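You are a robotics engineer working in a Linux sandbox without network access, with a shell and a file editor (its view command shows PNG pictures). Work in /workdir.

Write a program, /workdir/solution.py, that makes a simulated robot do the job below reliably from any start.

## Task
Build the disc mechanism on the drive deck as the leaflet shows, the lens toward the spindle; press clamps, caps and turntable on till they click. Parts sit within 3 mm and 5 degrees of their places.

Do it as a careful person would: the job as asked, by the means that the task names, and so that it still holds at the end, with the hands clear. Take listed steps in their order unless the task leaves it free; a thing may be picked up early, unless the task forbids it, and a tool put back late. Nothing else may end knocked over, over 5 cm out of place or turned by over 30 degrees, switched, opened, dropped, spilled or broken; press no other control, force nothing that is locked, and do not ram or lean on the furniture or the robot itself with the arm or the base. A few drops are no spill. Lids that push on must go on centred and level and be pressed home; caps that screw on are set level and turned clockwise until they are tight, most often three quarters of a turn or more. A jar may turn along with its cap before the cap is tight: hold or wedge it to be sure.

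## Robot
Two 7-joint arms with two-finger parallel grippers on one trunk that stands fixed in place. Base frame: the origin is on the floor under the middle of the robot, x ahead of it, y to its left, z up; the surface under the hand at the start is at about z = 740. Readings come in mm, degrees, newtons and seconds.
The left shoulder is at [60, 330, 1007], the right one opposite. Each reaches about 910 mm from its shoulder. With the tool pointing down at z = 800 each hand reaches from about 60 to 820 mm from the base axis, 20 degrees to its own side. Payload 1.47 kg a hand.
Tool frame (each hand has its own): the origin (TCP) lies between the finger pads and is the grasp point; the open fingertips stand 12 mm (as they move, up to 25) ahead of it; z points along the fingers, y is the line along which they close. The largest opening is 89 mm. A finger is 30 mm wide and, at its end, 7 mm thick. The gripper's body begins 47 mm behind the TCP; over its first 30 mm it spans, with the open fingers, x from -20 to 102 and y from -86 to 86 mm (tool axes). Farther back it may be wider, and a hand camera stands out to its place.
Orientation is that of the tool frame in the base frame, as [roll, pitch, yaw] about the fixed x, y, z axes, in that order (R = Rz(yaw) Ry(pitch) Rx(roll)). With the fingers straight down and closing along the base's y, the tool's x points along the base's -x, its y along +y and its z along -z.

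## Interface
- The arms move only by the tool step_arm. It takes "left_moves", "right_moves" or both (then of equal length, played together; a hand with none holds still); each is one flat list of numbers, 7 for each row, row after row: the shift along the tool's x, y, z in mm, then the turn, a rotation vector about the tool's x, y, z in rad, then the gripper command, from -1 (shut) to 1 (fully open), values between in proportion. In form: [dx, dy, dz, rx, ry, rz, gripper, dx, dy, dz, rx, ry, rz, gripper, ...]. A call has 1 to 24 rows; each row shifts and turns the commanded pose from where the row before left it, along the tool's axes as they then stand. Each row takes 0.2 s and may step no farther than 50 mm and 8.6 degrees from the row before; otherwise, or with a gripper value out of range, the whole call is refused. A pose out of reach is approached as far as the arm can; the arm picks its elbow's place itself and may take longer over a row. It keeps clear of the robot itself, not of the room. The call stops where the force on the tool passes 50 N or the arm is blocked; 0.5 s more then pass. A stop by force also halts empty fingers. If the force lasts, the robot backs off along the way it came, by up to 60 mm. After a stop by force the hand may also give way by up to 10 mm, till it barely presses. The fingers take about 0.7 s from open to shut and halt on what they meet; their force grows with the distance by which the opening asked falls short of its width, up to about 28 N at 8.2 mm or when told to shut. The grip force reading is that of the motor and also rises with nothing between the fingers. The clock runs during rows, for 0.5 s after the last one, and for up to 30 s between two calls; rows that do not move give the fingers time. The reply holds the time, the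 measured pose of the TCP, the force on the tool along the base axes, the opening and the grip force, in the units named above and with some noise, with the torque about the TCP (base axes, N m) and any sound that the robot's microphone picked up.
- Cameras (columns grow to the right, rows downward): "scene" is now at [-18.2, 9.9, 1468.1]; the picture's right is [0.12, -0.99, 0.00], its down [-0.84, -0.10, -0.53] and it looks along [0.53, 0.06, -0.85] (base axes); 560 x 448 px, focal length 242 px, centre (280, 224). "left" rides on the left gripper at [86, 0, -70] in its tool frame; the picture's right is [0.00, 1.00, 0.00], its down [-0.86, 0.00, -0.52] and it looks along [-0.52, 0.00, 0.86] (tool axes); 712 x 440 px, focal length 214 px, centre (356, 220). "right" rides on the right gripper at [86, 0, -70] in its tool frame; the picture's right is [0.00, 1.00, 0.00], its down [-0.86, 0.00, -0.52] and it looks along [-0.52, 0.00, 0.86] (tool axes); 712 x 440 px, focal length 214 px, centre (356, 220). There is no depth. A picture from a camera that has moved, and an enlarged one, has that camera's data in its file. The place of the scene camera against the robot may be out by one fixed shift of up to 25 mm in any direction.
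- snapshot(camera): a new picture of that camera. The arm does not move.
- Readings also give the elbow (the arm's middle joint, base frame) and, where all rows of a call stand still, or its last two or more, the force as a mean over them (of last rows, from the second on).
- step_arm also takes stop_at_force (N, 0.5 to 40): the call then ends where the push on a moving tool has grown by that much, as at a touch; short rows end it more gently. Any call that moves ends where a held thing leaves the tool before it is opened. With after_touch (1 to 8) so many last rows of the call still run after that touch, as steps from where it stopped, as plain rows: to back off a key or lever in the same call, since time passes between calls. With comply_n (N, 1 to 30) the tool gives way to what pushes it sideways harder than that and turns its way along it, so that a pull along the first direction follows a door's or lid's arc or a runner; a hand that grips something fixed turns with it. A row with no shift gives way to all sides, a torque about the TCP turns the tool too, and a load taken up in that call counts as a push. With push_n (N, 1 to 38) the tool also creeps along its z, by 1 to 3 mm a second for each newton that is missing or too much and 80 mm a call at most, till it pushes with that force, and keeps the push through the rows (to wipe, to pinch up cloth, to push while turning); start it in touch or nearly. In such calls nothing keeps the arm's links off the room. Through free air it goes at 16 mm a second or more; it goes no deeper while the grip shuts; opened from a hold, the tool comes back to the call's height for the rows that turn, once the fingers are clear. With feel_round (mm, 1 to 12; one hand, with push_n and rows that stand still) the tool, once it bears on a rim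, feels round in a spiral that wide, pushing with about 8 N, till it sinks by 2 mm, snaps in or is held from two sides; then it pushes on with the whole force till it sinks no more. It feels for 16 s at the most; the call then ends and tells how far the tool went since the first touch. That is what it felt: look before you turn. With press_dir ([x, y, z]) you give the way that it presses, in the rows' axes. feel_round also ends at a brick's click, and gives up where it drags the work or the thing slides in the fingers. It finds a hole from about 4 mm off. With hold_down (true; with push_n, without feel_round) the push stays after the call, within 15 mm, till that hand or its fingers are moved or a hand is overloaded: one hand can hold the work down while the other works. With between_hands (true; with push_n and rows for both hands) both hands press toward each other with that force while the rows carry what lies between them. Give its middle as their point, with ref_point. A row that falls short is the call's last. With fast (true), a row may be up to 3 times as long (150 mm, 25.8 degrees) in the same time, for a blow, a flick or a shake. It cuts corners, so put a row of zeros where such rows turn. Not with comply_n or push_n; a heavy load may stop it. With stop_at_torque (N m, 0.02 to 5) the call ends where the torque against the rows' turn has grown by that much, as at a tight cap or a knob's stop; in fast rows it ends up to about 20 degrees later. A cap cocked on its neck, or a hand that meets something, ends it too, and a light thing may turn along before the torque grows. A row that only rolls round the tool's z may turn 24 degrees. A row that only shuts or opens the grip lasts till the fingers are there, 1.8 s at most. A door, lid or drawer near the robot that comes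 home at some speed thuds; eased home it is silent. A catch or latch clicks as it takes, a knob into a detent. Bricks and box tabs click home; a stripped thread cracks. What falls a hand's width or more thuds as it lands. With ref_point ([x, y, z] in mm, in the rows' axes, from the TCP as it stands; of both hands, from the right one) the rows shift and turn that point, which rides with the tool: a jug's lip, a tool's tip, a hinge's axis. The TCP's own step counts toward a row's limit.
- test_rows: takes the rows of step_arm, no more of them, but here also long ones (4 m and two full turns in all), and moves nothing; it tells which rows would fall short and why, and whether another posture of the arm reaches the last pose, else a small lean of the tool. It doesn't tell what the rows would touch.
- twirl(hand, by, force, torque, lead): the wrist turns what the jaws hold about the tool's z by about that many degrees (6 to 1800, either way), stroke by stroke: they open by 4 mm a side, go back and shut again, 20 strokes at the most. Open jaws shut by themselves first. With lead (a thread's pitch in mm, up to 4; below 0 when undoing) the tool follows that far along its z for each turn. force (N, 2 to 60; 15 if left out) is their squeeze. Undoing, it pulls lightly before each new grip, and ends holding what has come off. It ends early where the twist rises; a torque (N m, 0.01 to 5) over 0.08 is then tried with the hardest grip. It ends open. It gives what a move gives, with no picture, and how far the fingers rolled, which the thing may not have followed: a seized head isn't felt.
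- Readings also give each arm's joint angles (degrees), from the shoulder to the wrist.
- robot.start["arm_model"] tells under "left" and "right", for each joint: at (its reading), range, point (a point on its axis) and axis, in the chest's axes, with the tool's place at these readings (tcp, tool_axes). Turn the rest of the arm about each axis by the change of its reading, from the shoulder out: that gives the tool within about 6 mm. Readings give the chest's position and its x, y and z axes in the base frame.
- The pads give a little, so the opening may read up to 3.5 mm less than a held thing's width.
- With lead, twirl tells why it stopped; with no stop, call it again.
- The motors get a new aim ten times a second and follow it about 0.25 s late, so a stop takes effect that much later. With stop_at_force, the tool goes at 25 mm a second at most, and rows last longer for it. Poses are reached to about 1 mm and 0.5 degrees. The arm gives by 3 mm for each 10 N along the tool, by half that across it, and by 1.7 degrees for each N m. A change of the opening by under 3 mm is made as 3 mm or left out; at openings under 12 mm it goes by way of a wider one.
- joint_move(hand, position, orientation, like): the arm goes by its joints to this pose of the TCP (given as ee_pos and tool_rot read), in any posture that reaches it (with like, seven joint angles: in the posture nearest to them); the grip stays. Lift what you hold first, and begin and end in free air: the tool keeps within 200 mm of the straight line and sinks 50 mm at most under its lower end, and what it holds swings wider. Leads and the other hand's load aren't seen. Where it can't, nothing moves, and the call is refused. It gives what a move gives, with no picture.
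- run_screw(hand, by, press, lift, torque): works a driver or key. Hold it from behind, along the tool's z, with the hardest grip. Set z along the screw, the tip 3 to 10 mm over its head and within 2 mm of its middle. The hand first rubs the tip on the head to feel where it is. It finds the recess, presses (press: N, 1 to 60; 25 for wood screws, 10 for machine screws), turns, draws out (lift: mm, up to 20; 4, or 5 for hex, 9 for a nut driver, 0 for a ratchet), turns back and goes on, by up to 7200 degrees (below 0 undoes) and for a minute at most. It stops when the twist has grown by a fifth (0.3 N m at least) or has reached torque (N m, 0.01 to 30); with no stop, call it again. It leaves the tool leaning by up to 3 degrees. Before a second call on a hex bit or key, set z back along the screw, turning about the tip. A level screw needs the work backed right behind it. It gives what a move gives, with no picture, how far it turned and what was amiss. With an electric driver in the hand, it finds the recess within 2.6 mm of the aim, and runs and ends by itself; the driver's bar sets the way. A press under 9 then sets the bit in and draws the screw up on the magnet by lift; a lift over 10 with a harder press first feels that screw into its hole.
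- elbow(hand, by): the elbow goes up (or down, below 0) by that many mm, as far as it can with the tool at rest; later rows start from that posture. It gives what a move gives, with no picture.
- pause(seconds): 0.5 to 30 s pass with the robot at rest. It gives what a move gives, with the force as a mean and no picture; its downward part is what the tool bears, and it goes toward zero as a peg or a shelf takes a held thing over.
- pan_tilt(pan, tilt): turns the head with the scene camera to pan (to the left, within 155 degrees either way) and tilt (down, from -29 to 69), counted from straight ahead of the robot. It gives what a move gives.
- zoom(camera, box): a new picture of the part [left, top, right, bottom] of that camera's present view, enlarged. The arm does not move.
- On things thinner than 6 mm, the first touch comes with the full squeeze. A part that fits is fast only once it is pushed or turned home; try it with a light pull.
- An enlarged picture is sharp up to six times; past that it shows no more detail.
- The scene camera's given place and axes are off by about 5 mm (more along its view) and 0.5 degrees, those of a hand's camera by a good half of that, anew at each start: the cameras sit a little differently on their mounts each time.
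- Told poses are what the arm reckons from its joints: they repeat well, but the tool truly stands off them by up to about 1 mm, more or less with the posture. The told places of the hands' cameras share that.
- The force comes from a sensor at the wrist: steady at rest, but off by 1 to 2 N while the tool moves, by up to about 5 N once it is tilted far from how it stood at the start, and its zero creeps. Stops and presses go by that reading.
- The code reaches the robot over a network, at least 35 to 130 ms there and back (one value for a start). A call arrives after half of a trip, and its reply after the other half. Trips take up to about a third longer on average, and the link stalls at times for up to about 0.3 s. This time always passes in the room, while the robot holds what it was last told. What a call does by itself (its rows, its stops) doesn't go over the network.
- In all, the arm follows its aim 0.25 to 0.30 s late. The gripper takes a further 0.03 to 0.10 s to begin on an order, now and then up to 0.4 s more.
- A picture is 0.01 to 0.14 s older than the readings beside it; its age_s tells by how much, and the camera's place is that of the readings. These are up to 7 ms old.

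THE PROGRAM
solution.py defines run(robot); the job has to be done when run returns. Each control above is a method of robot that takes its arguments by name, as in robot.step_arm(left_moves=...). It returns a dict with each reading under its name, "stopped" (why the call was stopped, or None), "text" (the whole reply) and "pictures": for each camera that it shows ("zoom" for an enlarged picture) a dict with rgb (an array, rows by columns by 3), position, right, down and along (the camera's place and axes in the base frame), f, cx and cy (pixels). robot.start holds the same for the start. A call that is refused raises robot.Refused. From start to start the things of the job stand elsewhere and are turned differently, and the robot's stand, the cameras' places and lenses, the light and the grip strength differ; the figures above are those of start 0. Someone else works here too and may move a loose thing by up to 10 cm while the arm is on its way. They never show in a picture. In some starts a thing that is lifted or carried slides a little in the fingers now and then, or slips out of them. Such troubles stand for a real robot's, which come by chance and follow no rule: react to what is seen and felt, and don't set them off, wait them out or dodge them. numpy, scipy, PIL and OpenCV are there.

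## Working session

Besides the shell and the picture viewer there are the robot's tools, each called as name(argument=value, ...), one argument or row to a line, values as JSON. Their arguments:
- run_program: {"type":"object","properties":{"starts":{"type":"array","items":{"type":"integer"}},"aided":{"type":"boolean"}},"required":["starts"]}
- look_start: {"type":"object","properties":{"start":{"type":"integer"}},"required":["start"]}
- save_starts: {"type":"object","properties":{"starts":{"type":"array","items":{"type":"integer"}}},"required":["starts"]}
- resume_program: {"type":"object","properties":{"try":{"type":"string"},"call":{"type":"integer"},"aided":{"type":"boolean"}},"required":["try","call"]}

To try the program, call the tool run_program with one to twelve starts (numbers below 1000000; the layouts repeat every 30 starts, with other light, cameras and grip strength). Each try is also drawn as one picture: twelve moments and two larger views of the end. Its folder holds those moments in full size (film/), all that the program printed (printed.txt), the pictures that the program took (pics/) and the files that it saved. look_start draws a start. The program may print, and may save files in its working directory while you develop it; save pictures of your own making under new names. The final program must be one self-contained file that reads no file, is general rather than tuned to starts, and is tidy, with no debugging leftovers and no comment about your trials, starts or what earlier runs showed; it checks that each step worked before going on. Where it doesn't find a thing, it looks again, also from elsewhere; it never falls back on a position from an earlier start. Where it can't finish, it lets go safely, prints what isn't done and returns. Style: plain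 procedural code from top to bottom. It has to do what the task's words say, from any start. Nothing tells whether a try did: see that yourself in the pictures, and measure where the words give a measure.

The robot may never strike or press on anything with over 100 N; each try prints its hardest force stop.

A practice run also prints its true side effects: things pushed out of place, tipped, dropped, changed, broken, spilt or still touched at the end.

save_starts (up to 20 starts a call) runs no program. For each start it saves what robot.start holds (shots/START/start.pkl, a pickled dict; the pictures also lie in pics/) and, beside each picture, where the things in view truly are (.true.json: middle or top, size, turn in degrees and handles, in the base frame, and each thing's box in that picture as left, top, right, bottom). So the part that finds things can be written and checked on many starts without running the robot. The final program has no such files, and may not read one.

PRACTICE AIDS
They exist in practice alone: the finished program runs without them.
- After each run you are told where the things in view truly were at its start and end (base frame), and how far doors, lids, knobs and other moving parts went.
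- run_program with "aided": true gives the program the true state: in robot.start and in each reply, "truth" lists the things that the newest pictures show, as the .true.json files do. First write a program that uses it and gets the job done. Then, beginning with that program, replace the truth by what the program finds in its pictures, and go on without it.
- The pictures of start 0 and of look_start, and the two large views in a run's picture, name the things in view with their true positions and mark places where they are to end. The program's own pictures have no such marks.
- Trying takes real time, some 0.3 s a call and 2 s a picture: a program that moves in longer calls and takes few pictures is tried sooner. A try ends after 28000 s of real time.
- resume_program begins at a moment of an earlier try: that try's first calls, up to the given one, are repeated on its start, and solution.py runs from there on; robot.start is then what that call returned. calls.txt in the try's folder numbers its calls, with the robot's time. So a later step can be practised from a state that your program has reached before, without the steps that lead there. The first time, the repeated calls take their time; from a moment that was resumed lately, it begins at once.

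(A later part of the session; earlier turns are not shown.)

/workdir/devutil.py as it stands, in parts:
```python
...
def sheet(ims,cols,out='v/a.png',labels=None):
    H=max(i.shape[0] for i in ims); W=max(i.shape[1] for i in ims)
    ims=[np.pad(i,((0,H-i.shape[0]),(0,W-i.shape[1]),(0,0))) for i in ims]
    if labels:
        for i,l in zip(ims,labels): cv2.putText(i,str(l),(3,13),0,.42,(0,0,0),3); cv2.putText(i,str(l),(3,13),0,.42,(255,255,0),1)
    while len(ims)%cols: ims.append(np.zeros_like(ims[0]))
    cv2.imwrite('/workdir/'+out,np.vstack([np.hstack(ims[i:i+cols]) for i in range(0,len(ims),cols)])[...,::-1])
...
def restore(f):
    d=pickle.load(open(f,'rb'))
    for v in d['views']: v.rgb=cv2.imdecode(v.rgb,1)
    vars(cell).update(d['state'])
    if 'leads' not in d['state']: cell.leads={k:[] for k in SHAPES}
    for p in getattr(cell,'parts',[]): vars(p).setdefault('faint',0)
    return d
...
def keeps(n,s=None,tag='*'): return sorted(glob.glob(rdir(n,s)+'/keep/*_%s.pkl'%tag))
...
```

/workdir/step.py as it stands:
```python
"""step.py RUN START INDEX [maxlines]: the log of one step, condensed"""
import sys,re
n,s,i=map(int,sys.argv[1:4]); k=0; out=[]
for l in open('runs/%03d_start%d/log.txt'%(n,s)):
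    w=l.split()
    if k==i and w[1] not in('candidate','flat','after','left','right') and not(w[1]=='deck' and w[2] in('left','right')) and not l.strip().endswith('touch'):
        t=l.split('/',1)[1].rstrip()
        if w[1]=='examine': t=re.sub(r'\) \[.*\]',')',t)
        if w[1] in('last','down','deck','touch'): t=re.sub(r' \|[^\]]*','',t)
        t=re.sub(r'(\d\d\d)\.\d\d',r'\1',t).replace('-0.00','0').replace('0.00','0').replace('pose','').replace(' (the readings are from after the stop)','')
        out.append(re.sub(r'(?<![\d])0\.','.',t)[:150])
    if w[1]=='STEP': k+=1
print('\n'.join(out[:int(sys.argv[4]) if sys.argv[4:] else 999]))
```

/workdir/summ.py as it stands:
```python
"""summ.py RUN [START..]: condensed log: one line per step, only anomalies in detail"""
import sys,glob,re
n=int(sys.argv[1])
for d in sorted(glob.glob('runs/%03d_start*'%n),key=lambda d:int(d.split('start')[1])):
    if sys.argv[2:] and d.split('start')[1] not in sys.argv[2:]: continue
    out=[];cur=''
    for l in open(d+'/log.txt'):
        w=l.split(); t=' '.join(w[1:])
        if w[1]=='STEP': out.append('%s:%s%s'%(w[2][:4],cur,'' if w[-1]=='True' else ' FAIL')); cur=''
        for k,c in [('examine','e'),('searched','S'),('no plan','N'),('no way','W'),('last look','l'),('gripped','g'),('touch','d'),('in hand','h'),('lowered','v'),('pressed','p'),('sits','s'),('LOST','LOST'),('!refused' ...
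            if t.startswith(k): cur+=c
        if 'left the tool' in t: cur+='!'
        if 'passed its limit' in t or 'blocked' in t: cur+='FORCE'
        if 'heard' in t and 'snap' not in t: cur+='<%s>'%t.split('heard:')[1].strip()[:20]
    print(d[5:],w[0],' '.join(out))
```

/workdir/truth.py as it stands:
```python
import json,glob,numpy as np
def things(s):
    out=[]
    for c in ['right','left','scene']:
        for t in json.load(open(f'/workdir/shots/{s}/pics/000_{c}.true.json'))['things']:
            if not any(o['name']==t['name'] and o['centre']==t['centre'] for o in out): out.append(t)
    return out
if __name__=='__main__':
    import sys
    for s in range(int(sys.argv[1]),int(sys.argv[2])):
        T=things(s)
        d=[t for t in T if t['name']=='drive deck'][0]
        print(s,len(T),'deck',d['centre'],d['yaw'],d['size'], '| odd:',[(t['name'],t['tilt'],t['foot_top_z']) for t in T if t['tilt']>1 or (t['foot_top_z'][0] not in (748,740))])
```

run_program(
  starts=[188,315,152,135,122,126,121,136,139,134,137,131],
)

```text
start 188: the program ran to its end; ended at 1043 s after 807 calls; force stops 0; side effects: none; picture: runs/046_start188/film.png
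truly, at the start (base frame, mm): drive deck middle [436.0, 138.0, 777.0], turned 85.0 degrees; silver spindle motor middle [289.0, -298.0, 760.0], turned 7.0 degrees; gold gear motor middle [256.0, 60.0, 755.0], turned 48.0 degrees; gold gear motor middle [264.0, -253.0, 759.0], turned 164.0 degrees; large cream gear middle [365.0, 393.0, 755.0], turned 83.0 degrees; white gear middle [466.0, 410.0, 755.0], turned 59.0 degrees; orange gear middle [337.0, 336.0, 755.0], turned 84.0 degrees; small blue gear middle [504.0, 333.0, 755.0], turned 69.0 degrees; steel guide rail middle [330.0, -150.0, 750.0], turned 9.0 degrees; steel guide rail middle [520.0, -312.0, 750.0], turned -68.0 degrees; laser pickup middle [422.0, -286.0, 757.0], turned -38.0 degrees; red gear cap middle [539.0, 413.0, 754.0], turned -142.0 degrees; green rail clamp middle [265.0, -104.0, 752.0], turned -5.0 degrees; green rail clamp middle [332.0, -18.0, 752.0], turned 95.0 degrees; black turntable middle [295.0, 444.0, 755.0], turned -55.0 degrees; mechanism leaflet middle [711.0, 45.0, 873.0], turned -95.0 degrees
truly, at the end (base frame, mm): drive deck middle [436.0, 138.0, 777.0], turned 85.0 degrees; silver spindle motor middle [447.0, 139.0, 780.0], turned -15.0 degrees; gold gear motor middle [406.0, 227.0, 779.0], turned -140.0 degrees; gold gear motor middle [474.0, 46.0, 779.0], turned 174.0 degrees; large cream gear middle [423.0, 66.0, 791.0], turned 34.0 degrees; white gear middle [403.0, 203.0, 791.0], turned 39.0 degrees; orange gear middle [468.0, 66.0, 791.0], turned 4.0 degrees; small blue gear middle [402.0, 102.0, 791.0], turned 18.0 degrees; steel guide rail middle [471.0, 199.0, 780.0], turned -95.0 degrees; steel guide rail middle [431.0, 202.0, 780.0], turned -95.0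 degrees; laser pickup middle [451.0, 201.0, 783.0], turned 85.0 degrees; red gear cap middle [404.0, 203.0, 805.0], turned 17.0 degrees; red gear cap middle [423.0, 67.0, 805.0], turned 168.0 degrees; green rail clamp middle [449.0, 167.0, 789.0], turned 85.0 degrees; green rail clamp middle [455.0, 234.0, 789.0], turned -95.0 degrees; black turntable middle [447.0, 139.0, 791.0], turned -165.0 degrees
The mechanism is built.

start 315: the program ran to its end; ended at 1028 s after 793 calls; force stops 0; side effects: none; picture: runs/046_start315/film.png
truly, at the start (base frame, mm): drive deck middle [583.0, -28.0, 777.0], turned 16.0 degrees; silver spindle motor middle [316.0, 67.0, 756.0], turned -1.0 degrees; gold gear motor middle [627.0, -348.0, 755.0], turned 14.0 degrees; gold gear motor middle [564.0, -243.0, 759.0], turned 47.0 degrees; large cream gear middle [418.0, -87.0, 755.0], turned 63.0 degrees; white gear middle [292.0, 299.0, 755.0], turned 14.0 degrees; orange gear middle [384.0, 441.0, 747.0], turned -82.0 degrees; small blue gear middle [496.0, 231.0, 755.0], turned 5.0 degrees; steel guide rail middle [620.0, -178.0, 750.0], turned 165.0 degrees; steel guide rail middle [722.0, -245.0, 750.0], turned -104.0 degrees; laser pickup middle [636.0, -279.0, 757.0], turned -168.0 degrees; red gear cap middle [471.0, 351.0, 754.0], turned -170.0 degrees; red gear cap middle [490.0, 399.0, 754.0], turned -63.0 degrees; green rail clamp middle [490.0, -220.0, 752.0], turned 69.0 degrees; green rail clamp middle [431.0, -266.0, 752.0], turned -108.0 degrees; black turntable middle [316.0, 184.0, 755.0], turned -160.0 degrees
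truly, at the end (base frame, mm): drive deck middle [583.0, -28.0, 777.0], turned 16.0 degrees; silver spindle motor middle [588.0, -37.0, 780.0], turned 116.0 degrees; gold gear motor middle [656.0, 32.0, 779.0], turned -92.0 degrees; gold gear motor middle [510.0, -95.0, 779.0], turned 108.0 degrees; large cream gear middle [512.0, -41.0, 791.0], turned 64.0 degrees; white gear middle [632.0, 26.0, 791.0], turned -8.0 degrees; orange gear middle [527.0, -83.0, 791.0], turned -66.0 degrees; small blue gear middle [538.0, -8.0, 791.0], turned 6.0 degrees; steel guide rail middle [642.0, -1.0, 780.0], turned -164.0 degrees; steel guide rail middle [653.0, -40.0, 780.0], turned 16.0 degrees; laser pickup middle [648.0, -21.0, 783.0], turned 16.0 degrees; red gear cap middle [632.0, 26.0, 805.0], turned 162.0 degrees; red gear cap middle [512.0, -41.0, 805.0], turned -121.0 degrees; green rail clamp middle [680.0, -11.0, 789.0], turned 16.0 degrees; green rail clamp middle [615.0, -29.0, 789.0], turned -164.0 degrees; black turntable middle [588.0, -37.0, 791.0], turned -130.0 degrees
The white gear slipped out of the fingers; looking for it.
The mechanism is built.

start 152: the program ran to its end; ended at 950 s after 770 calls; force stops 0; side effects: none; picture: runs/046_start152/film.png
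truly, at the start (base frame, mm): drive deck middle [577.0, 49.0, 777.0], turned 100.0 degrees; silver spindle motor middle [501.0, -205.0, 760.0], turned -129.0 degrees; gold gear motor middle [489.0, -380.0, 755.0], turned 143.0 degrees; gold gear motor middle [453.0, -254.0, 759.0], turned 21.0 degrees; large cream gear middle [463.0, 199.0, 755.0], turned 155.0 degrees; white gear middle [312.0, 36.0, 753.0], turned -161.0 degrees; orange gear middle [338.0, 370.0, 755.0], turned -142.0 degrees; small blue gear middle [311.0, 265.0, 755.0], turned -152.0 degrees; steel guide rail middle [526.0, -140.0, 750.0], turned 46.0 degrees; steel guide rail middle [655.0, -258.0, 750.0], turned 78.0 degrees; laser pickup middle [406.0, -189.0, 757.0], turned -70.0 degrees; red gear cap middle [502.0, 373.0, 754.0], turned -144.0 degrees; red gear cap middle [322.0, 184.0, 754.0], turned 156.0 degrees; green rail clamp middle [431.0, -326.0, 752.0], turned -98.0 degrees; green rail clamp middle [572.0, -295.0, 752.0], turned -6.0 degrees; black turntable middle [431.0, 397.0, 753.0], turned 51.0 degrees
truly, at the end (base frame, mm): drive deck middle [577.0, 49.0, 777.0], turned 100.0 degrees; silver spindle motor middle [587.0, 53.0, 780.0], turned -45.0 degrees; gold gear motor middle [525.0, 128.0, 779.0], turned -94.0 degrees; gold gear motor middle [637.0, -30.0, 779.0], turned 30.0 degrees; large cream gear middle [583.0, -23.0, 791.0], turned 122.0 degrees; white gear middle [529.0, 104.0, 791.0], turned -136.0 degrees; orange gear middle [626.0, -12.0, 791.0], turned 152.0 degrees; small blue gear middle [553.0, 6.0, 791.0], turned -173.0 degrees; steel guide rail middle [556.0, 110.0, 780.0], turned 100.0 degrees; steel guide rail middle [596.0, 117.0, 780.0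], turned 100.0 degrees; laser pickup middle [576.0, 114.0, 783.0], turned 100.0 degrees; red gear cap middle [529.0, 103.0, 805.0], turned -165.0 degrees; red gear cap middle [583.0, -23.0, 805.0], turned 152.0 degrees; green rail clamp middle [570.0, 147.0, 789.0], turned -80.0 degrees; green rail clamp middle [582.0, 80.0, 789.0], turned 100.0 degrees; black turntable middle [587.0, 53.0, 791.0], turned -99.0 degrees
The rail slipped out of the fingers; looking for it.
The mechanism is built.

start 135: the program ran to its end; ended at 1008 s after 816 calls; force stops 0; side effects: none; picture: runs/046_start135/film.png
truly, at the start (base frame, mm): drive deck middle [583.0, -28.0, 777.0], turned 16.0 degrees; silver spindle motor middle [316.0, 67.0, 756.0], turned -1.0 degrees; gold gear motor middle [627.0, -348.0, 755.0], turned 14.0 degrees; gold gear motor middle [564.0, -243.0, 759.0], turned 47.0 degrees; large cream gear middle [418.0, -87.0, 755.0], turned 63.0 degrees; white gear middle [292.0, 299.0, 755.0], turned 14.0 degrees; orange gear middle [384.0, 441.0, 747.0], turned -82.0 degrees; small blue gear middle [496.0, 231.0, 755.0], turned 5.0 degrees; steel guide rail middle [620.0, -178.0, 750.0], turned 165.0 degrees; steel guide rail middle [722.0, -245.0, 750.0], turned -104.0 degrees; laser pickup middle [636.0, -279.0, 757.0], turned -168.0 degrees; red gear cap middle [471.0, 351.0, 754.0], turned -170.0 degrees; red gear cap middle [490.0, 399.0, 754.0], turned -63.0 degrees; green rail clamp middle [490.0, -220.0, 752.0], turned 69.0 degrees; green rail clamp middle [431.0, -266.0, 752.0], turned -108.0 degrees; black turntable middle [316.0, 184.0, 755.0], turned -160.0 degrees
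truly, at the end (base frame, mm): drive deck middle [583.0, -28.0, 777.0], turned 16.0 degrees; silver spindle motor middle [587.0, -37.0, 780.0], turned -105.0 degrees; gold gear motor middle [656.0, 33.0, 779.0], turned -93.0 degrees; large cream gear middle [512.0, -41.0, 791.0], turned 66.0 degrees; white gear middle [632.0, 26.0, 791.0], turned -33.0 degrees; orange gear middle [527.0, -83.0, 791.0], turned -67.0 degrees; small blue gear middle [538.0, -8.0, 791.0], turned 49.0 degrees; steel guide rail middle [653.0, -39.0, 780.0], turned -164.0 degrees; steel guide rail middle [642.0, -1.0, 780.0], turned 16.0 degrees; laser pickup middle [648.0, -21.0, 783.0], turned 15.0 degrees; red gear cap middle [632.0, 26.0, 805.0], turned 163.0 degrees; red gear cap middle [512.0, -41.0, 805.0], turned -122.0 degrees; green rail clamp middle [680.0, -11.0, 789.0], turned 16.0 degrees; green rail clamp middle [615.0, -29.0, 789.0], turned -164.0 degrees; black turntable middle [587.0, -37.0, 791.0], turned -129.0 degrees
The mechanism is built.

start 122: the program ran to its end; ended at 1132 s after 867 calls; force stops 0; side effects: none; picture: runs/046_start122/film.png
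truly, at the start (base frame, mm): drive deck middle [577.0, 49.0, 777.0], turned 100.0 degrees; silver spindle motor middle [501.0, -205.0, 760.0], turned -129.0 degrees; gold gear motor middle [489.0, -380.0, 755.0], turned 143.0 degrees; gold gear motor middle [453.0, -254.0, 759.0], turned 21.0 degrees; large cream gear middle [463.0, 199.0, 755.0], turned 155.0 degrees; white gear middle [312.0, 36.0, 753.0], turned -161.0 degrees; orange gear middle [338.0, 370.0, 755.0], turned -142.0 degrees; small blue gear middle [311.0, 265.0, 755.0], turned -152.0 degrees; steel guide rail middle [526.0, -140.0, 750.0], turned 46.0 degrees; steel guide rail middle [655.0, -258.0, 750.0], turned 78.0 degrees; laser pickup middle [406.0, -189.0, 757.0], turned -70.0 degrees; red gear cap middle [502.0, 373.0, 754.0], turned -144.0 degrees; red gear cap middle [322.0, 184.0, 754.0], turned 156.0 degrees; green rail clamp middle [431.0, -326.0, 752.0], turned -98.0 degrees; green rail clamp middle [572.0, -295.0, 752.0], turned -6.0 degrees; black turntable middle [431.0, 397.0, 753.0], turned 51.0 degrees
truly, at the end (base frame, mm): drive deck middle [577.0, 49.0, 777.0], turned 100.0 degrees; silver spindle motor middle [587.0, 53.0, 780.0], turned 165.0 degrees; gold gear motor middle [525.0, 128.0, 779.0], turned -96.0 degrees; gold gear motor middle [637.0, -30.0, 779.0], turned 31.0 degrees; large cream gear middle [583.0, -23.0, 791.0], turned 123.0 degrees; white gear middle [529.0, 103.0, 791.0], turned -135.0 degrees; orange gear middle [626.0, -12.0, 791.0], turned 153.0 degrees; small blue gear middle [554.0, 6.0, 791.0], turned -172.0 degrees; steel guide rail middle [556.0, 110.0, 780.0], turned 100.0 degrees; steel guide rail middle [596.0, 117.0, 780.0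], turned 100.0 degrees; laser pickup middle [576.0, 113.0, 783.0], turned 100.0 degrees; red gear cap middle [529.0, 103.0, 805.0], turned -164.0 degrees; red gear cap middle [583.0, -23.0, 805.0], turned 152.0 degrees; green rail clamp middle [582.0, 80.0, 789.0], turned -80.0 degrees; green rail clamp middle [570.0, 147.0, 789.0], turned 100.0 degrees; black turntable middle [587.0, 53.0, 791.0], turned -98.0 degrees
The spindle motor slipped out of the fingers; looking for it.
The pickup slipped out of the fingers; looking for it.
The mechanism is built.

start 126: the program ran to its end; ended at 1089 s after 864 calls; force stops 0; side effects: none; picture: runs/046_start126/film.png
truly, at the start (base frame, mm): drive deck middle [476.0, 24.0, 777.0], turned -3.0 degrees; silver spindle motor middle [340.0, -153.0, 760.0], turned 37.0 degrees; gold gear motor middle [291.0, -262.0, 759.0], turned 48.0 degrees; gold gear motor middle [320.0, -12.0, 759.0], turned 79.0 degrees; large cream gear middle [465.0, 426.0, 755.0], turned 179.0 degrees; white gear middle [300.0, 359.0, 755.0], turned -36.0 degrees; orange gear middle [493.0, 245.0, 755.0], turned -138.0 degrees; small blue gear middle [315.0, 434.0, 755.0], turned -134.0 degrees; steel guide rail middle [473.0, -194.0, 750.0], turned 92.0 degrees; steel guide rail middle [535.0, -280.0, 750.0], turned 34.0 degrees; laser pickup middle [421.0, -301.0, 757.0], turned 173.0 degrees; red gear cap middle [338.0, 478.0, 746.0], turned 84.0 degrees; red gear cap middle [333.0, 247.0, 754.0], turned 12.0 degrees; green rail clamp middle [271.0, -133.0, 752.0], turned -175.0 degrees; green rail clamp middle [407.0, -233.0, 752.0], turned -174.0 degrees; black turntable middle [274.0, -30.0, 755.0],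 turned 72.0 degrees
truly, at the end (base frame, mm): drive deck middle [477.0, 24.0, 777.0], turned -3.0 degrees; silver spindle motor middle [478.0, 14.0, 780.0], turned 99.0 degrees; gold gear motor middle [386.0, -16.0, 779.0], turned 120.0 degrees; gold gear motor middle [566.0, 57.0, 779.0], turned 105.0 degrees; large cream gear middle [405.0, 35.0, 791.0], turned 127.0 degrees; white gear middle [541.0, 58.0, 791.0], turned -69.0 degrees; orange gear middle [406.0, -10.0, 791.0], turned -108.0 degrees; small blue gear middle [440.0, 57.0, 791.0], turned -122.0 degrees; steel guide rail middle [539.0, -10.0, 780.0], turned 177.0 degrees; steel guide rail middle [541.0, 30.0, 780.0], turned 177.0 degrees; laser pickup middle [540.0, 10.0, 783.0], turned -3.0 degrees; red gear cap middle [541.0, 58.0, 805.0], turned 22.0 degrees; red gear cap middle [405.0, 35.0, 805.0], turned -13.0 degrees; green rail clamp middle [506.0, 12.0, 789.0], turned -3.0 degrees; green rail clamp middle [574.0, 8.0, 789.0], turned 177.0 degrees; black turntable middle [478.0, 14.0, 791.0], turned 113.0 degrees
The pickup slipped out of the fingers; looking for it.
The pickup slipped out of the fingers; looking for it.
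The mechanism is built.

start 121: the program ran to its end; ended at 997 s after 769 calls; force stops 0; side effects: none; picture: runs/046_start121/film.png
truly, at the start (base frame, mm): drive deck middle [535.0, 37.0, 777.0], turned -11.0 degrees; silver spindle motor middle [459.0, -156.0, 760.0], turned 27.0 degrees; gold gear motor middle [695.0, -318.0, 759.0], turned -9.0 degrees; gold gear motor middle [577.0, -191.0, 759.0], turned 148.0 degrees; large cream gear middle [397.0, 427.0, 747.0], turned -155.0 degrees; white gear middle [435.0, 226.0, 755.0], turned -36.0 degrees; orange gear middle [355.0, 291.0, 755.0], turned 111.0 degrees; small blue gear middle [480.0, 455.0, 747.0], turned 159.0 degrees; steel guide rail middle [638.0, -385.0, 747.0], turned -99.0 degrees; steel guide rail middle [755.0, -226.0, 750.0], turned 28.0 degrees; laser pickup middle [522.0, -265.0, 757.0], turned 43.0 degrees; red gear cap middle [368.0, 233.0, 754.0], turned 154.0 degrees; red gear cap middle [543.0, 191.0, 754.0], turned -21.0 degrees; green rail clamp middle [541.0, -345.0, 752.0], turned -36.0 degrees; green rail clamp middle [620.0, -132.0, 752.0], turned 148.0 degrees; black turntable middle [594.0, 338.0, 755.0], turned 2.0 degrees
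truly, at the end (base frame, mm): drive deck middle [535.0, 37.0, 777.0], turned -11.0 degrees; silver spindle motor middle [535.0, 27.0, 780.0], turned -13.0 degrees; gold gear motor middle [628.0, 58.0, 779.0], turned -50.0 degrees; gold gear motor middle [441.0, 9.0, 779.0], turned 152.0 degrees; large cream gear middle [466.0, 57.0, 791.0], turned 150.0 degrees; white gear middle [603.0, 63.0, 791.0], turned -48.0 degrees; orange gear middle [461.0, 13.0, 791.0], turned 116.0 degrees; small blue gear middle [504.0, 74.0, 791.0], turned 165.0 degrees; steel guide rail middle [593.0, -4.0, 780.0], turned -11.0 degrees; steel guide rail middle [601.0, 35.0, 780.0], turned 169.0 degrees; laser pickup middle [597.0, 16.0, 783.0], turned -11.0 degrees; red gear cap middle [603.0, 63.0, 805.0], turned 140.0 degrees; red gear cap middle [466.0, 57.0, 805.0], turned -47.0 degrees; green rail clamp middle [563.0, 22.0, 789.0], turned -11.0 degrees; green rail clamp middle [630.0, 9.0, 789.0], turned 169.0 degrees; black turntable middle [535.0, 27.0, 791.0], turned -24.0 degrees
The mechanism is built.

start 136: the program ran to its end; ended at 1008 s after 763 calls; force stops 0; side effects: none; picture: runs/046_start136/film.png
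truly, at the start (base frame, mm): drive deck middle [424.0, -32.0, 777.0], turned -156.0 degrees; silver spindle motor middle [379.0, -399.0, 760.0], turned -57.0 degrees; gold gear motor middle [426.0, -263.0, 759.0], turned -178.0 degrees; gold gear motor middle [515.0, -257.0, 759.0], turned 102.0 degrees; large cream gear middle [528.0, 255.0, 755.0], turned -153.0 degrees; white gear middle [284.0, 261.0, 755.0], turned -4.0 degrees; orange gear middle [419.0, 395.0, 747.0], turned -19.0 degrees; small blue gear middle [343.0, 346.0, 747.0], turned 24.0 degrees; steel guide rail middle [535.0, -450.0, 742.0], turned -134.0 degrees; steel guide rail middle [660.0, -256.0, 750.0], turned 124.0 degrees; laser pickup middle [594.0, -361.0, 757.0], turned 85.0 degrees; red gear cap middle [342.0, 114.0, 754.0], turned 112.0 degrees; red gear cap middle [338.0, 301.0, 754.0], turned 178.0 degrees; green rail clamp middle [554.0, -151.0, 752.0], turned -79.0 degrees; green rail clamp middle [441.0, -422.0, 752.0], turned 83.0 degrees; black turntable middle [424.0, 144.0, 755.0], turned 162.0 degrees
truly, at the end (base frame, mm): drive deck middle [425.0, -32.0, 777.0], turned -156.0 degrees; silver spindle motor middle [419.0, -24.0, 780.0], turned -16.0 degrees; gold gear motor middle [487.0, 45.0, 779.0], turned -94.0 degrees; gold gear motor middle [361.0, -103.0, 779.0], turned 81.0 degrees; large cream gear middle [493.0, -9.0, 791.0], turned -172.0 degrees; white gear middle [384.0, -92.0, 791.0], turned -40.0 degrees; orange gear middle [472.0, 30.0, 791.0], turned 5.0 degrees; small blue gear middle [472.0, -45.0, 791.0], turned -88.0 degrees; steel guide rail middle [355.0, -31.0, 780.0], turned -156.0 degrees; steel guide rail middle [370.0, -68.0, 780.0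], turned 24.0 degrees; laser pickup middle [363.0, -49.0, 783.0], turned -155.0 degrees; red gear cap middle [493.0, -9.0, 805.0], turned 122.0 degrees; red gear cap middle [384.0, -92.0, 805.0], turned 127.0 degrees; green rail clamp middle [331.0, -63.0, 789.0], turned -156.0 degrees; green rail clamp middle [393.0, -35.0, 789.0], turned 25.0 degrees; black turntable middle [419.0, -24.0, 791.0], turned -160.0 degrees
The mechanism is built.

start 139: the program ran to its end; ended at 955 s after 775 calls; force stops 0; side effects: none; picture: runs/046_start139/film.png
truly, at the start (base frame, mm): drive deck middle [463.0, -85.0, 777.0], turned 83.0 degrees; silver spindle motor middle [483.0, -336.0, 760.0], turned 153.0 degrees; gold gear motor middle [359.0, -418.0, 759.0], turned 178.0 degrees; gold gear motor middle [463.0, -246.0, 759.0], turned 36.0 degrees; large cream gear middle [367.0, 144.0, 755.0], turned -151.0 degrees; white gear middle [583.0, 251.0, 755.0], turned 61.0 degrees; orange gear middle [423.0, 341.0, 747.0], turned -116.0 degrees; small blue gear middle [575.0, 87.0, 755.0], turned -164.0 degrees; steel guide rail middle [511.0, -441.0, 750.0], turned 131.0 degrees; steel guide rail middle [609.0, -362.0, 750.0], turned -11.0 degrees; laser pickup middle [385.0, -477.0, 757.0], turned -43.0 degrees; red gear cap middle [369.0, 239.0, 754.0], turned -121.0 degrees; red gear cap middle [567.0, 317.0, 746.0], turned -36.0 degrees; green rail clamp middle [399.0, -302.0, 752.0], turned -140.0 degrees; green rail clamp middle [351.0, -365.0, 752.0], turned -4.0 degrees; black turntable middle [435.0, 74.0, 755.0], turned 87.0 degrees
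truly, at the end (base frame, mm): drive deck middle [463.0, -86.0, 777.0], turned 82.0 degrees; silver spindle motor middle [473.0, -85.0, 780.0], turned -127.0 degrees; gold gear motor middle [437.0, 5.0, 779.0], turned -85.0 degrees; gold gear motor middle [496.0, -179.0, 779.0], turned 30.0 degrees; large cream gear middle [447.0, -156.0, 791.0], turned 171.0 degrees; white gear middle [434.0, -19.0, 791.0], turned -7.0 degrees; orange gear middle [491.0, -158.0, 791.0], turned 163.0 degrees; small blue gear middle [427.0, -119.0, 791.0], turned 173.0 degrees; steel guide rail middle [462.0, -21.0, 780.0], turned 82.0 degrees; steel guide rail middle [501.0, -26.0, 780.0], turned 82.0 degrees; laser pickup middle [481.0, -23.0, 783.0], turned 82.0 degrees; red gear cap middle [447.0, -156.0, 805.0], turned -159.0 degrees; red gear cap middle [434.0, -19.0, 805.0], turned -72.0 degrees; green rail clamp middle [486.0, 10.0, 789.0], turned 82.0 degrees; green rail clamp middle [477.0, -57.0, 789.0], turned -98.0 degrees; black turntable middle [473.0, -85.0, 791.0], turned 33.0 degrees
The mechanism is built.

start 134: the program ran to its end; ended at 1542 s after 1017 calls; force stops 0; side effects: none; picture: runs/046_start134/film.png
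truly, at the start (base frame, mm): drive deck middle [493.0, 68.0, 777.0], turned 168.0 degrees; silver spindle motor middle [543.0, -211.0, 760.0], turned -131.0 degrees; gold gear motor middle [609.0, -441.0, 755.0], turned 160.0 degrees; gold gear motor middle [442.0, -215.0, 759.0], turned -163.0 degrees; large cream gear middle [538.0, 350.0, 752.0], turned 42.0 degrees; white gear middle [391.0, 301.0, 755.0], turned -113.0 degrees; orange gear middle [648.0, 249.0, 755.0], turned 139.0 degrees; small blue gear middle [373.0, 205.0, 753.0], turned -155.0 degrees; steel guide rail middle [581.0, -328.0, 750.0], turned 100.0 degrees; steel guide rail middle [636.0, -235.0, 750.0], turned -115.0 degrees; laser pickup middle [507.0, -401.0, 757.0], turned 112.0 degrees; red gear cap middle [415.0, 251.0, 754.0], turned 89.0 degrees; red gear cap middle [605.0, 216.0, 754.0], turned 180.0 degrees; green rail clamp middle [546.0, -267.0, 752.0], turned 19.0 degrees; green rail clamp middle [419.0, -336.0, 752.0], turned 139.0 degrees; black turntable middle [429.0, 198.0, 755.0], turned 24.0 degrees
truly, at the end (base frame, mm): drive deck middle [494.0, 68.0, 777.0], turned 168.0 degrees; silver spindle motor middle [494.0, 78.0, 780.0], turned -158.0 degrees; gold gear motor middle [401.0, 50.0, 779.0], turned -40.0 degrees; large cream gear middle [562.0, 45.0, 791.0], turned -1.0 degrees; white gear middle [425.0, 44.0, 791.0], turned -140.0 degrees; orange gear middle [569.0, 90.0, 791.0], turned 157.0 degrees; small blue gear middle [524.0, 29.0, 791.0], turned 129.0 degrees; steel guide rail middle [438.0, 111.0, 780.0], turned 168.0 degrees; steel guide rail middle [430.0, 72.0, 780.0], turned -12.0 degrees; laser pickup middle [434.0, 92.0, 783.0], turned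 168.0 degrees; red gear cap middle [563.0, 46.0, 805.0], turned 62.0 degrees; red gear cap middle [425.0, 44.0, 805.0], turned 152.0 degrees; green rail clamp middle [400.0, 99.0, 789.0], turned 167.0 degrees; green rail clamp middle [467.0, 84.0, 789.0], turned 168.0 degrees; black turntable middle [494.0, 78.0, 791.0], turned 8.0 degrees
The mechanism is built.

start 137: the program ran to its end; ended at 993 s after 808 calls; force stops 0; side effects: none; picture: runs/046_start137/film.png
truly, at the start (base frame, mm): drive deck middle [584.0, -41.0, 777.0], turned -168.0 degrees; silver spindle motor middle [489.0, -228.0, 760.0], turned 34.0 degrees; gold gear motor middle [463.0, -324.0, 759.0], turned 61.0 degrees; gold gear motor middle [584.0, -291.0, 759.0], turned -164.0 degrees; large cream gear middle [578.0, 160.0, 755.0], turned -171.0 degrees; white gear middle [436.0, 312.0, 755.0], turned -115.0 degrees; orange gear middle [433.0, 238.0, 755.0], turned 61.0 degrees; small blue gear middle [587.0, 395.0, 747.0], turned -3.0 degrees; steel guide rail middle [638.0, -210.0, 756.0], turned -72.0 degrees; steel guide rail middle [696.0, -307.0, 750.0], turned -153.0 degrees; laser pickup middle [558.0, -216.0, 757.0], turned -172.0 degrees; red gear cap middle [588.0, 259.0, 754.0], turned 107.0 degrees; red gear cap middle [552.0, 266.0, 754.0], turned -158.0 degrees; green rail clamp middle [466.0, -420.0, 752.0], turned 138.0 degrees; green rail clamp middle [436.0, -171.0, 752.0], turned 170.0 degrees; black turntable middle [657.0, 286.0, 755.0], turned -45.0 degrees
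truly, at the end (base frame, mm): drive deck middle [585.0, -42.0, 777.0], turned -168.0 degrees; silver spindle motor middle [580.0, -32.0, 780.0], turned 28.0 degrees; gold gear motor middle [662.0, 21.0, 779.0], turned 88.0 degrees; gold gear motor middle [508.0, -97.0, 779.0], turned 179.0 degrees; large cream gear middle [656.0, -33.0, 791.0], turned 171.0 degrees; white gear middle [532.0, -92.0, 791.0], turned -117.0 degrees; orange gear middle [643.0, 10.0, 791.0], turned 103.0 degrees; small blue gear middle [628.0, -64.0, 791.0], turned 39.0 degrees; steel guide rail middle [516.0, -25.0, 780.0], turned -168.0 degrees; steel guide rail middle [524.0, -65.0, 780.0], turned 12.0 degrees; laser pickup middle [519.0, -45.0, 783.0], turned -167.0 degrees; red gear cap middle [656.0, -33.0, 805.0], turned 89.0 degrees; red gear cap middle [532.0, -92.0, 805.0], turned 154.0 degrees; green rail clamp middle [553.0, -38.0, 789.0], turned 12.0 degrees; green rail clamp middle [487.0, -52.0, 789.0], turned 12.0 degrees; black turntable middle [580.0, -32.0, 791.0], turned -47.0 degrees
The mechanism is built.

start 131: the program ran to its end; ended at 1000 s after 824 calls; force stops 0; side effects: none; picture: runs/046_start131/film.png
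truly, at the start (base frame, mm): drive deck middle [623.0, -13.0, 777.0], turned -26.0 degrees; silver spindle motor middle [589.0, -278.0, 760.0], turned -51.0 degrees; gold gear motor middle [465.0, -164.0, 759.0], turned -121.0 degrees; gold gear motor middle [446.0, -422.0, 759.0], turned 36.0 degrees; large cream gear middle [488.0, 333.0, 752.0], turned 175.0 degrees; white gear middle [675.0, 279.0, 755.0], turned 73.0 degrees; orange gear middle [500.0, 206.0, 755.0], turned -48.0 degrees; small blue gear middle [543.0, 276.0, 755.0], turned 135.0 degrees; steel guide rail middle [494.0, -183.0, 750.0], turned 88.0 degrees; steel guide rail middle [665.0, -331.0, 750.0], turned -123.0 degrees; laser pickup middle [445.0, -292.0, 757.0], turned -141.0 degrees; red gear cap middle [598.0, 228.0, 754.0], turned -78.0 degrees; red gear cap middle [588.0, 377.0, 746.0], turned -42.0 degrees; green rail clamp middle [636.0, -169.0, 752.0], turned -162.0 degrees; green rail clamp middle [576.0, -417.0, 752.0], turned -73.0 degrees; black turntable middle [442.0, 205.0, 752.0], turned 36.0 degrees
truly, at the end (base frame, mm): drive deck middle [624.0, -13.0, 777.0], turned -26.0 degrees; silver spindle motor middle [621.0, -23.0, 780.0], turned -116.0 degrees; gold gear motor middle [525.0, -16.0, 779.0], turned -103.0 degrees; gold gear motor middle [719.0, -16.0, 779.0], turned 40.0 degrees; large cream gear middle [562.0, 24.0, 791.0], turned 134.0 degrees; white gear middle [696.0, -6.0, 791.0], turned -29.0 degrees; orange gear middle [546.0, -18.0, 791.0], turned -43.0 degrees; small blue gear middle [603.0, 31.0, 791.0], turned 139.0 degrees; steel guide rail middle [669.0, -68.0, 780.0], turned 154.0 degrees; steel guide rail middle [685.0, -32.0, 780.0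], turned -26.0 degrees; laser pickup middle [677.0, -50.0, 783.0], turned -26.0 degrees; red gear cap middle [562.0, 24.0, 805.0], turned -90.0 degrees; red gear cap middle [696.0, -6.0, 805.0], turned -67.0 degrees; green rail clamp middle [647.0, -35.0, 789.0], turned 154.0 degrees; green rail clamp middle [708.0, -65.0, 789.0], turned 154.0 degrees; black turntable middle [621.0, -23.0, 791.0], turned -64.0 degrees
The mechanism is built.
```

```bash
cd /workdir; grep -c leant runs/046*/log.txt | grep -v ':0'; python3 summ.py 46 | sed 's/\b[a-z]*:elghvs\b/./g; s/\b[a-z]*:elghvp*\b/./g; s/R//g; s/clam:elgdelghvp/./g; s/rail:elgv\b/./g' | cut -c1-240; cat > q5.py <<'EOF'
from devutil import *
ims=[restore(keeps(46,s,'deck')[-1])['views'][1].rgb for s in (134,135)]
sheet(ims,2)
EOF
python3 q5.py
```

```text
046_start121 1486/c767/k113 . . . . rail:Selgv . . . . . . blue:eelghvs . . .
046_start122 1562/c865/k119 . . spin:elg!WLOSTelghvs . rail:eelgv . clam:elgdelgdelghvp pick:elg!WLOSTelghvs crea:Selghvs . . . . . .
046_start126 1461/c862/k117 . . . . . . . pick:elg!WLOSTelg!elg!elg!WLOSTeelghvs . . . . cap:elgeeSelghvpp . .
046_start131 1426/c823/k109 . . . . . . . . . . whit:elghdelghvs . . . .
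046_start134 2113/c1015/k155 . . . . . . clam:eleeSelgdelghvp . crea:eeSeeSeeSeeSeeSeeSeeSeeSelghvs . . . . . .
046_start135 1394/c814/k112 . . . . . . . pick:elghdelghvs . . . blue:eleeSelghvs . . .
046_start136 1383/c761/k106 . . . . . clam:eeSelgdelghvp . . . . . . . . .
046_start137 1444/c806/k110 . . . . rail:eelgv clam:eleeSelgdelghvp . . . . . . . . turn:elghvhvpp
046_start139 1354/c773/k106 . . . rail:eelgv . clam:elgdelgdelghvp . . . . . . . . .
046_start152 1336/c768/k108 . . . rail:elg!WLOSTelgv rail:eelgv clam:elgdelgdelghvp . . . . . . . . .
046_start188 1426/c805/k108 . . . rail:eelgv . . . . . . . . . cap:elgdelgdelghvpp .
046_start315 1405/c791/k115 gear:eleeSelghvs . spin:Selghvs . . . . . . . whit:elg!WLOSTelghvs . . . .
```

View /workdir/v/a.png

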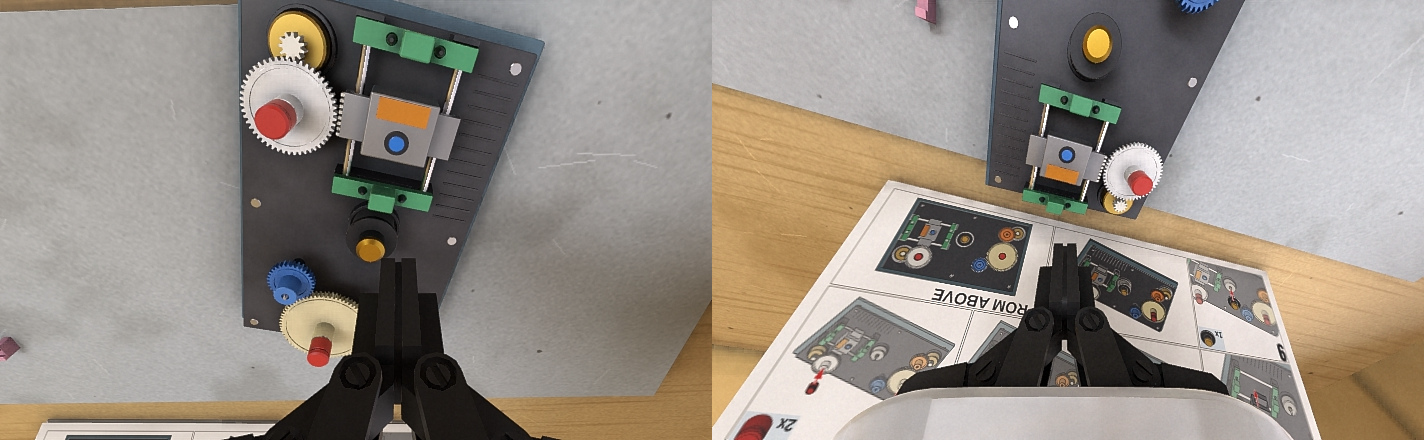

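```bash
cd /workdir && python3 step.py 46 134 8 34 | cut -c1-150; echo; python3 step.py 46 126 7 44 | grep -v planned | cut -c1-150; cat > q5.py <<'EOF'
from devutil import *
ims=[]
for s in (134,135):
    for f in keeps(46,s,'placed'):
        d=restore(f)
        if d['kind']=='orange gear': ims.append(d['views'][0].rgb)
for f in keeps(46,134,'examine'):
    d=restore(f)
    if d['kind']=='cream gear': ims+=[v.rgb for v in d['views']]; print(f); break
sheet([cv2.resize(i,None,fx=.8,fy=.8) for i in ims],2)
EOF
python3 q5.py
```

```text
c490/k66 examine cream gear 3.97 .62 .47 ([537 348 744] z[0 .17 .99] h.0) 0
c490/k66 examine cream gear 3.97 .62 .47 ([537 348 744] z[0 .17 .99] h.0) 1200
c495/k67 searched cream gear ([538 348 745] z[-.01 .21 .98] h.0)
c501/k68 examine cream gear 3.75 .51 .44 ([538 348 744] z[0 .16 .99] h.0) 0
c501/k68 examine cream gear 3.75 .51 .44 ([538 348 744] z[0 .16 .99] h.0) 1200
c505/k69 searched cream gear ([537 348 745] z[-.01 .21 .98] h.0)
c511/k70 examine cream gear 3.96 .52 .46 ([538 348 744] z[0 .17 .99] h-.0) 0
c511/k70 examine cream gear 3.96 .52 .46 ([538 348 744] z[0 .17 .99] h-.0) 1200
c515/k71 searched cream gear ([538 348 745] z[-.01 .21 .98] h.0)
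c525/k72 examine cream gear 3.97 .52 .44 ([538 348 744] z[-.01 .16 .99] h.0) 0
c525/k72 examine cream gear 3.97 .52 .44 ([538 348 744] z[-.01 .16 .99] h.0) 1200
c529/k73 searched cream gear ([538 348 745] z[-.01 .21 .98] h.0)
c535/k74 examine cream gear 3.61 .54 .40 ([538 348 744] z[-.01 .16 .99] h.0) 0
c535/k74 examine cream gear 3.61 .54 .40 ([538 348 744] z[-.01 .16 .99] h.0) 1200
c539/k75 searched cream gear ([537 348 745] z[-.01 .21 .98] h.0)
c545/k76 examine cream gear 3.82 .58 .44 ([538 348 744] z[0 .17 .99] h-.0) 0
c545/k76 examine cream gear 3.82 .58 .44 ([538 348 744] z[0 .17 .99] h-.0) 1200
c580/k86 lead 4.20 ([538 347 745] z[-.01 .21 .98] h.0)
c580/k86 searched cream gear ([538 347 745] z[-.01 .21 .98] h.0)
c588/k87 examine cream gear 3.76 .58 .45 ([538 348 744] z[0 .17 .99] h-.0) 0
c588/k87 examine cream gear 3.76 .58 .45 ([538 348 744] z[0 .17 .99] h-.0) 1200
c636/k99 lead 3.19 ([537 348 745] z[-.01 .21 .98] h.0)
c636/k99 lead 3.19 ([537 348 745] z[-.01 .21 .98] h.0)
c636/k99 searched cream gear ([537 348 745] z[-.01 .21 .98] h.0)
c646/k100 examine cream gear 3.62 .50 .43 ([538 348 744] z[.02 .19 .98] h-.2) 0
c646/k100 examine cream gear 3.62 .50 .43 ([538 348 744] z[.02 .19 .98] h-.2) 1200
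c694/k112 lead 2.66 ([538 347 745] z[-.01 .21 .98] h.0)
c694/k112 lead 2.66 ([538 347 745] z[-.01 .21 .98] h.0)
c694/k112 searched cream gear ([538 347 745] z[-.01 .21 .98] h.0)
c700/k113 examine cream gear 3.58 .53 .42 ([538 348 744] z[0 .17 .99] h.0) 0
c700/k113 planned []
c700/k113 plan left 4.40 25 True ([538 353 775] z[0 -.17 -.99] h14.8)
c705/k113 last look .85 [.13 .26 -.02]
c710/k114 down [.21 -.45 -.30] [-.30 -.30 .30]

c408/k55 examine pickup 6.88 .50 .62 ([420 -301 748] z[.01 0 1.00] h172.6) 0
c408/k55 plan right 4.92 42 True ([420 -301 785] z[0 0 -1.00] h-7.6)
c412/k55 last look .88 [-.07 -.11 .01]
c415/k56 down [.31 -.01 -.12] [.10 -.30 -.10]
c417/k56 gripped 30 26.00 [-.20 -.20 .30] [.31 -.01 -.02 | -.10 .01 .36]
c420/k56   !call 420 joint_move stopped (right hand): the held thing left the tool
c420/k56 no way to the seat
c420/k56 LOST ([537 -85.00 851] z[0 0 -1.00] h128.2)
c429/k57 examine pickup 8.06 .67 .64 ([534 -95.18 747] z[.02 -.04 1.00] h-56.7) 0
c429/k57 plan left 4.20 42 True ([535 -95.93 785] z[0 0 -1.00] h-57.0)
c435/k57 last look .88 [.38 -.15 0]
c437/k58 down [.40 .09 -.01] [.40 -.20 .30]
c439/k58 gripped 30 26.30 [.50 -.10 0] [.50 .09 .19 | -.14 .03 .35]
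c440/k58   !call 440 step_arm stopped in row 4 (left hand): the held thing left the tool
c451/k59 examine pickup 8.23 .52 .96 ([535 -94.92 748] z[.04 -.07 1.00] h-58.1) 0
c451/k59 plan right 7.42 42 True ([535 -96.12 785] z[0 0 -1.00] h-58.3)
c456/k59 last look .82 [-.10 .12 .01]
c461/k60 down [.18 .09 -.23] [.40 -.30 0]
c463/k60 gripped 30 25.90 [.20 -.20 0] [.28 .09 .07 | .27 .52 -.34]
c464/k60   !call 464 step_arm stopped in row 4 (right hand): the held thing left the tool
c477/k61 examine pickup 7.93 .54 .97 ([536 -97.03 748] z[-.04 .04 1.00] h-58.1) 0
c477/k61 plan right 10.88 42 True ([535 -96.28 785] z[0 0 -1.00] h121.8)
c481/k61 last look .82 [.40 0 .01]
c486/k62 down [.52 -.32 .37] [.10 -.10 0]
c488/k62 gripped 30 25.40 [.30 -.10 .20] [.92 -.32 .37 | .14 -.03 .08]
c491/k62   !call 491 joint_move stopped (right hand): the held thing left the tool
c491/k62 no way to the seat
c491/k62 LOST ([542 -9.30 842] z[0 0 -1.00] h166.6)
c500/k63 examine pickup 7.90 .62 .95 ([531 -26.61 770] z[.03 -.19 .98] h-.9) 1200
c506/k64 examine pickup 7.84 .58 .91 ([531 -26.83 770] z[.07 -.18 .98] h-.7) 1200
c506/k64 plan left 6.77 42 True ([533 -33.59 807] z[-.07 .18 -.98] h-.7)
c509/k64 last look .75 [.28 .31 0]
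c514/k65 down [.38 .88 .20] [.60 .40 .10]
c516/k65 gripped 30 25.20 [.60 .50 .30] [.28 .48 .50 | -.15 -.08 .15]
c522/k65 in hand [.75 .75] [.77 .17 -.14 | 0 3.91 .01]
c524/k66 deck .60 [.05 -.03 .07]
c529/k67 lowered [-.38 -.75 .13 | -.40 -.19 .27] [-.50 1.10 3.60]
c534/k67 deck .65 [-.09 .24 -.10]
c534/k68 sits [.87 .59 .37] [.31 .19 -.12 | -.17 -.81 .35]
/workdir/runs/046_start134/keep/066_examine.pkl
```

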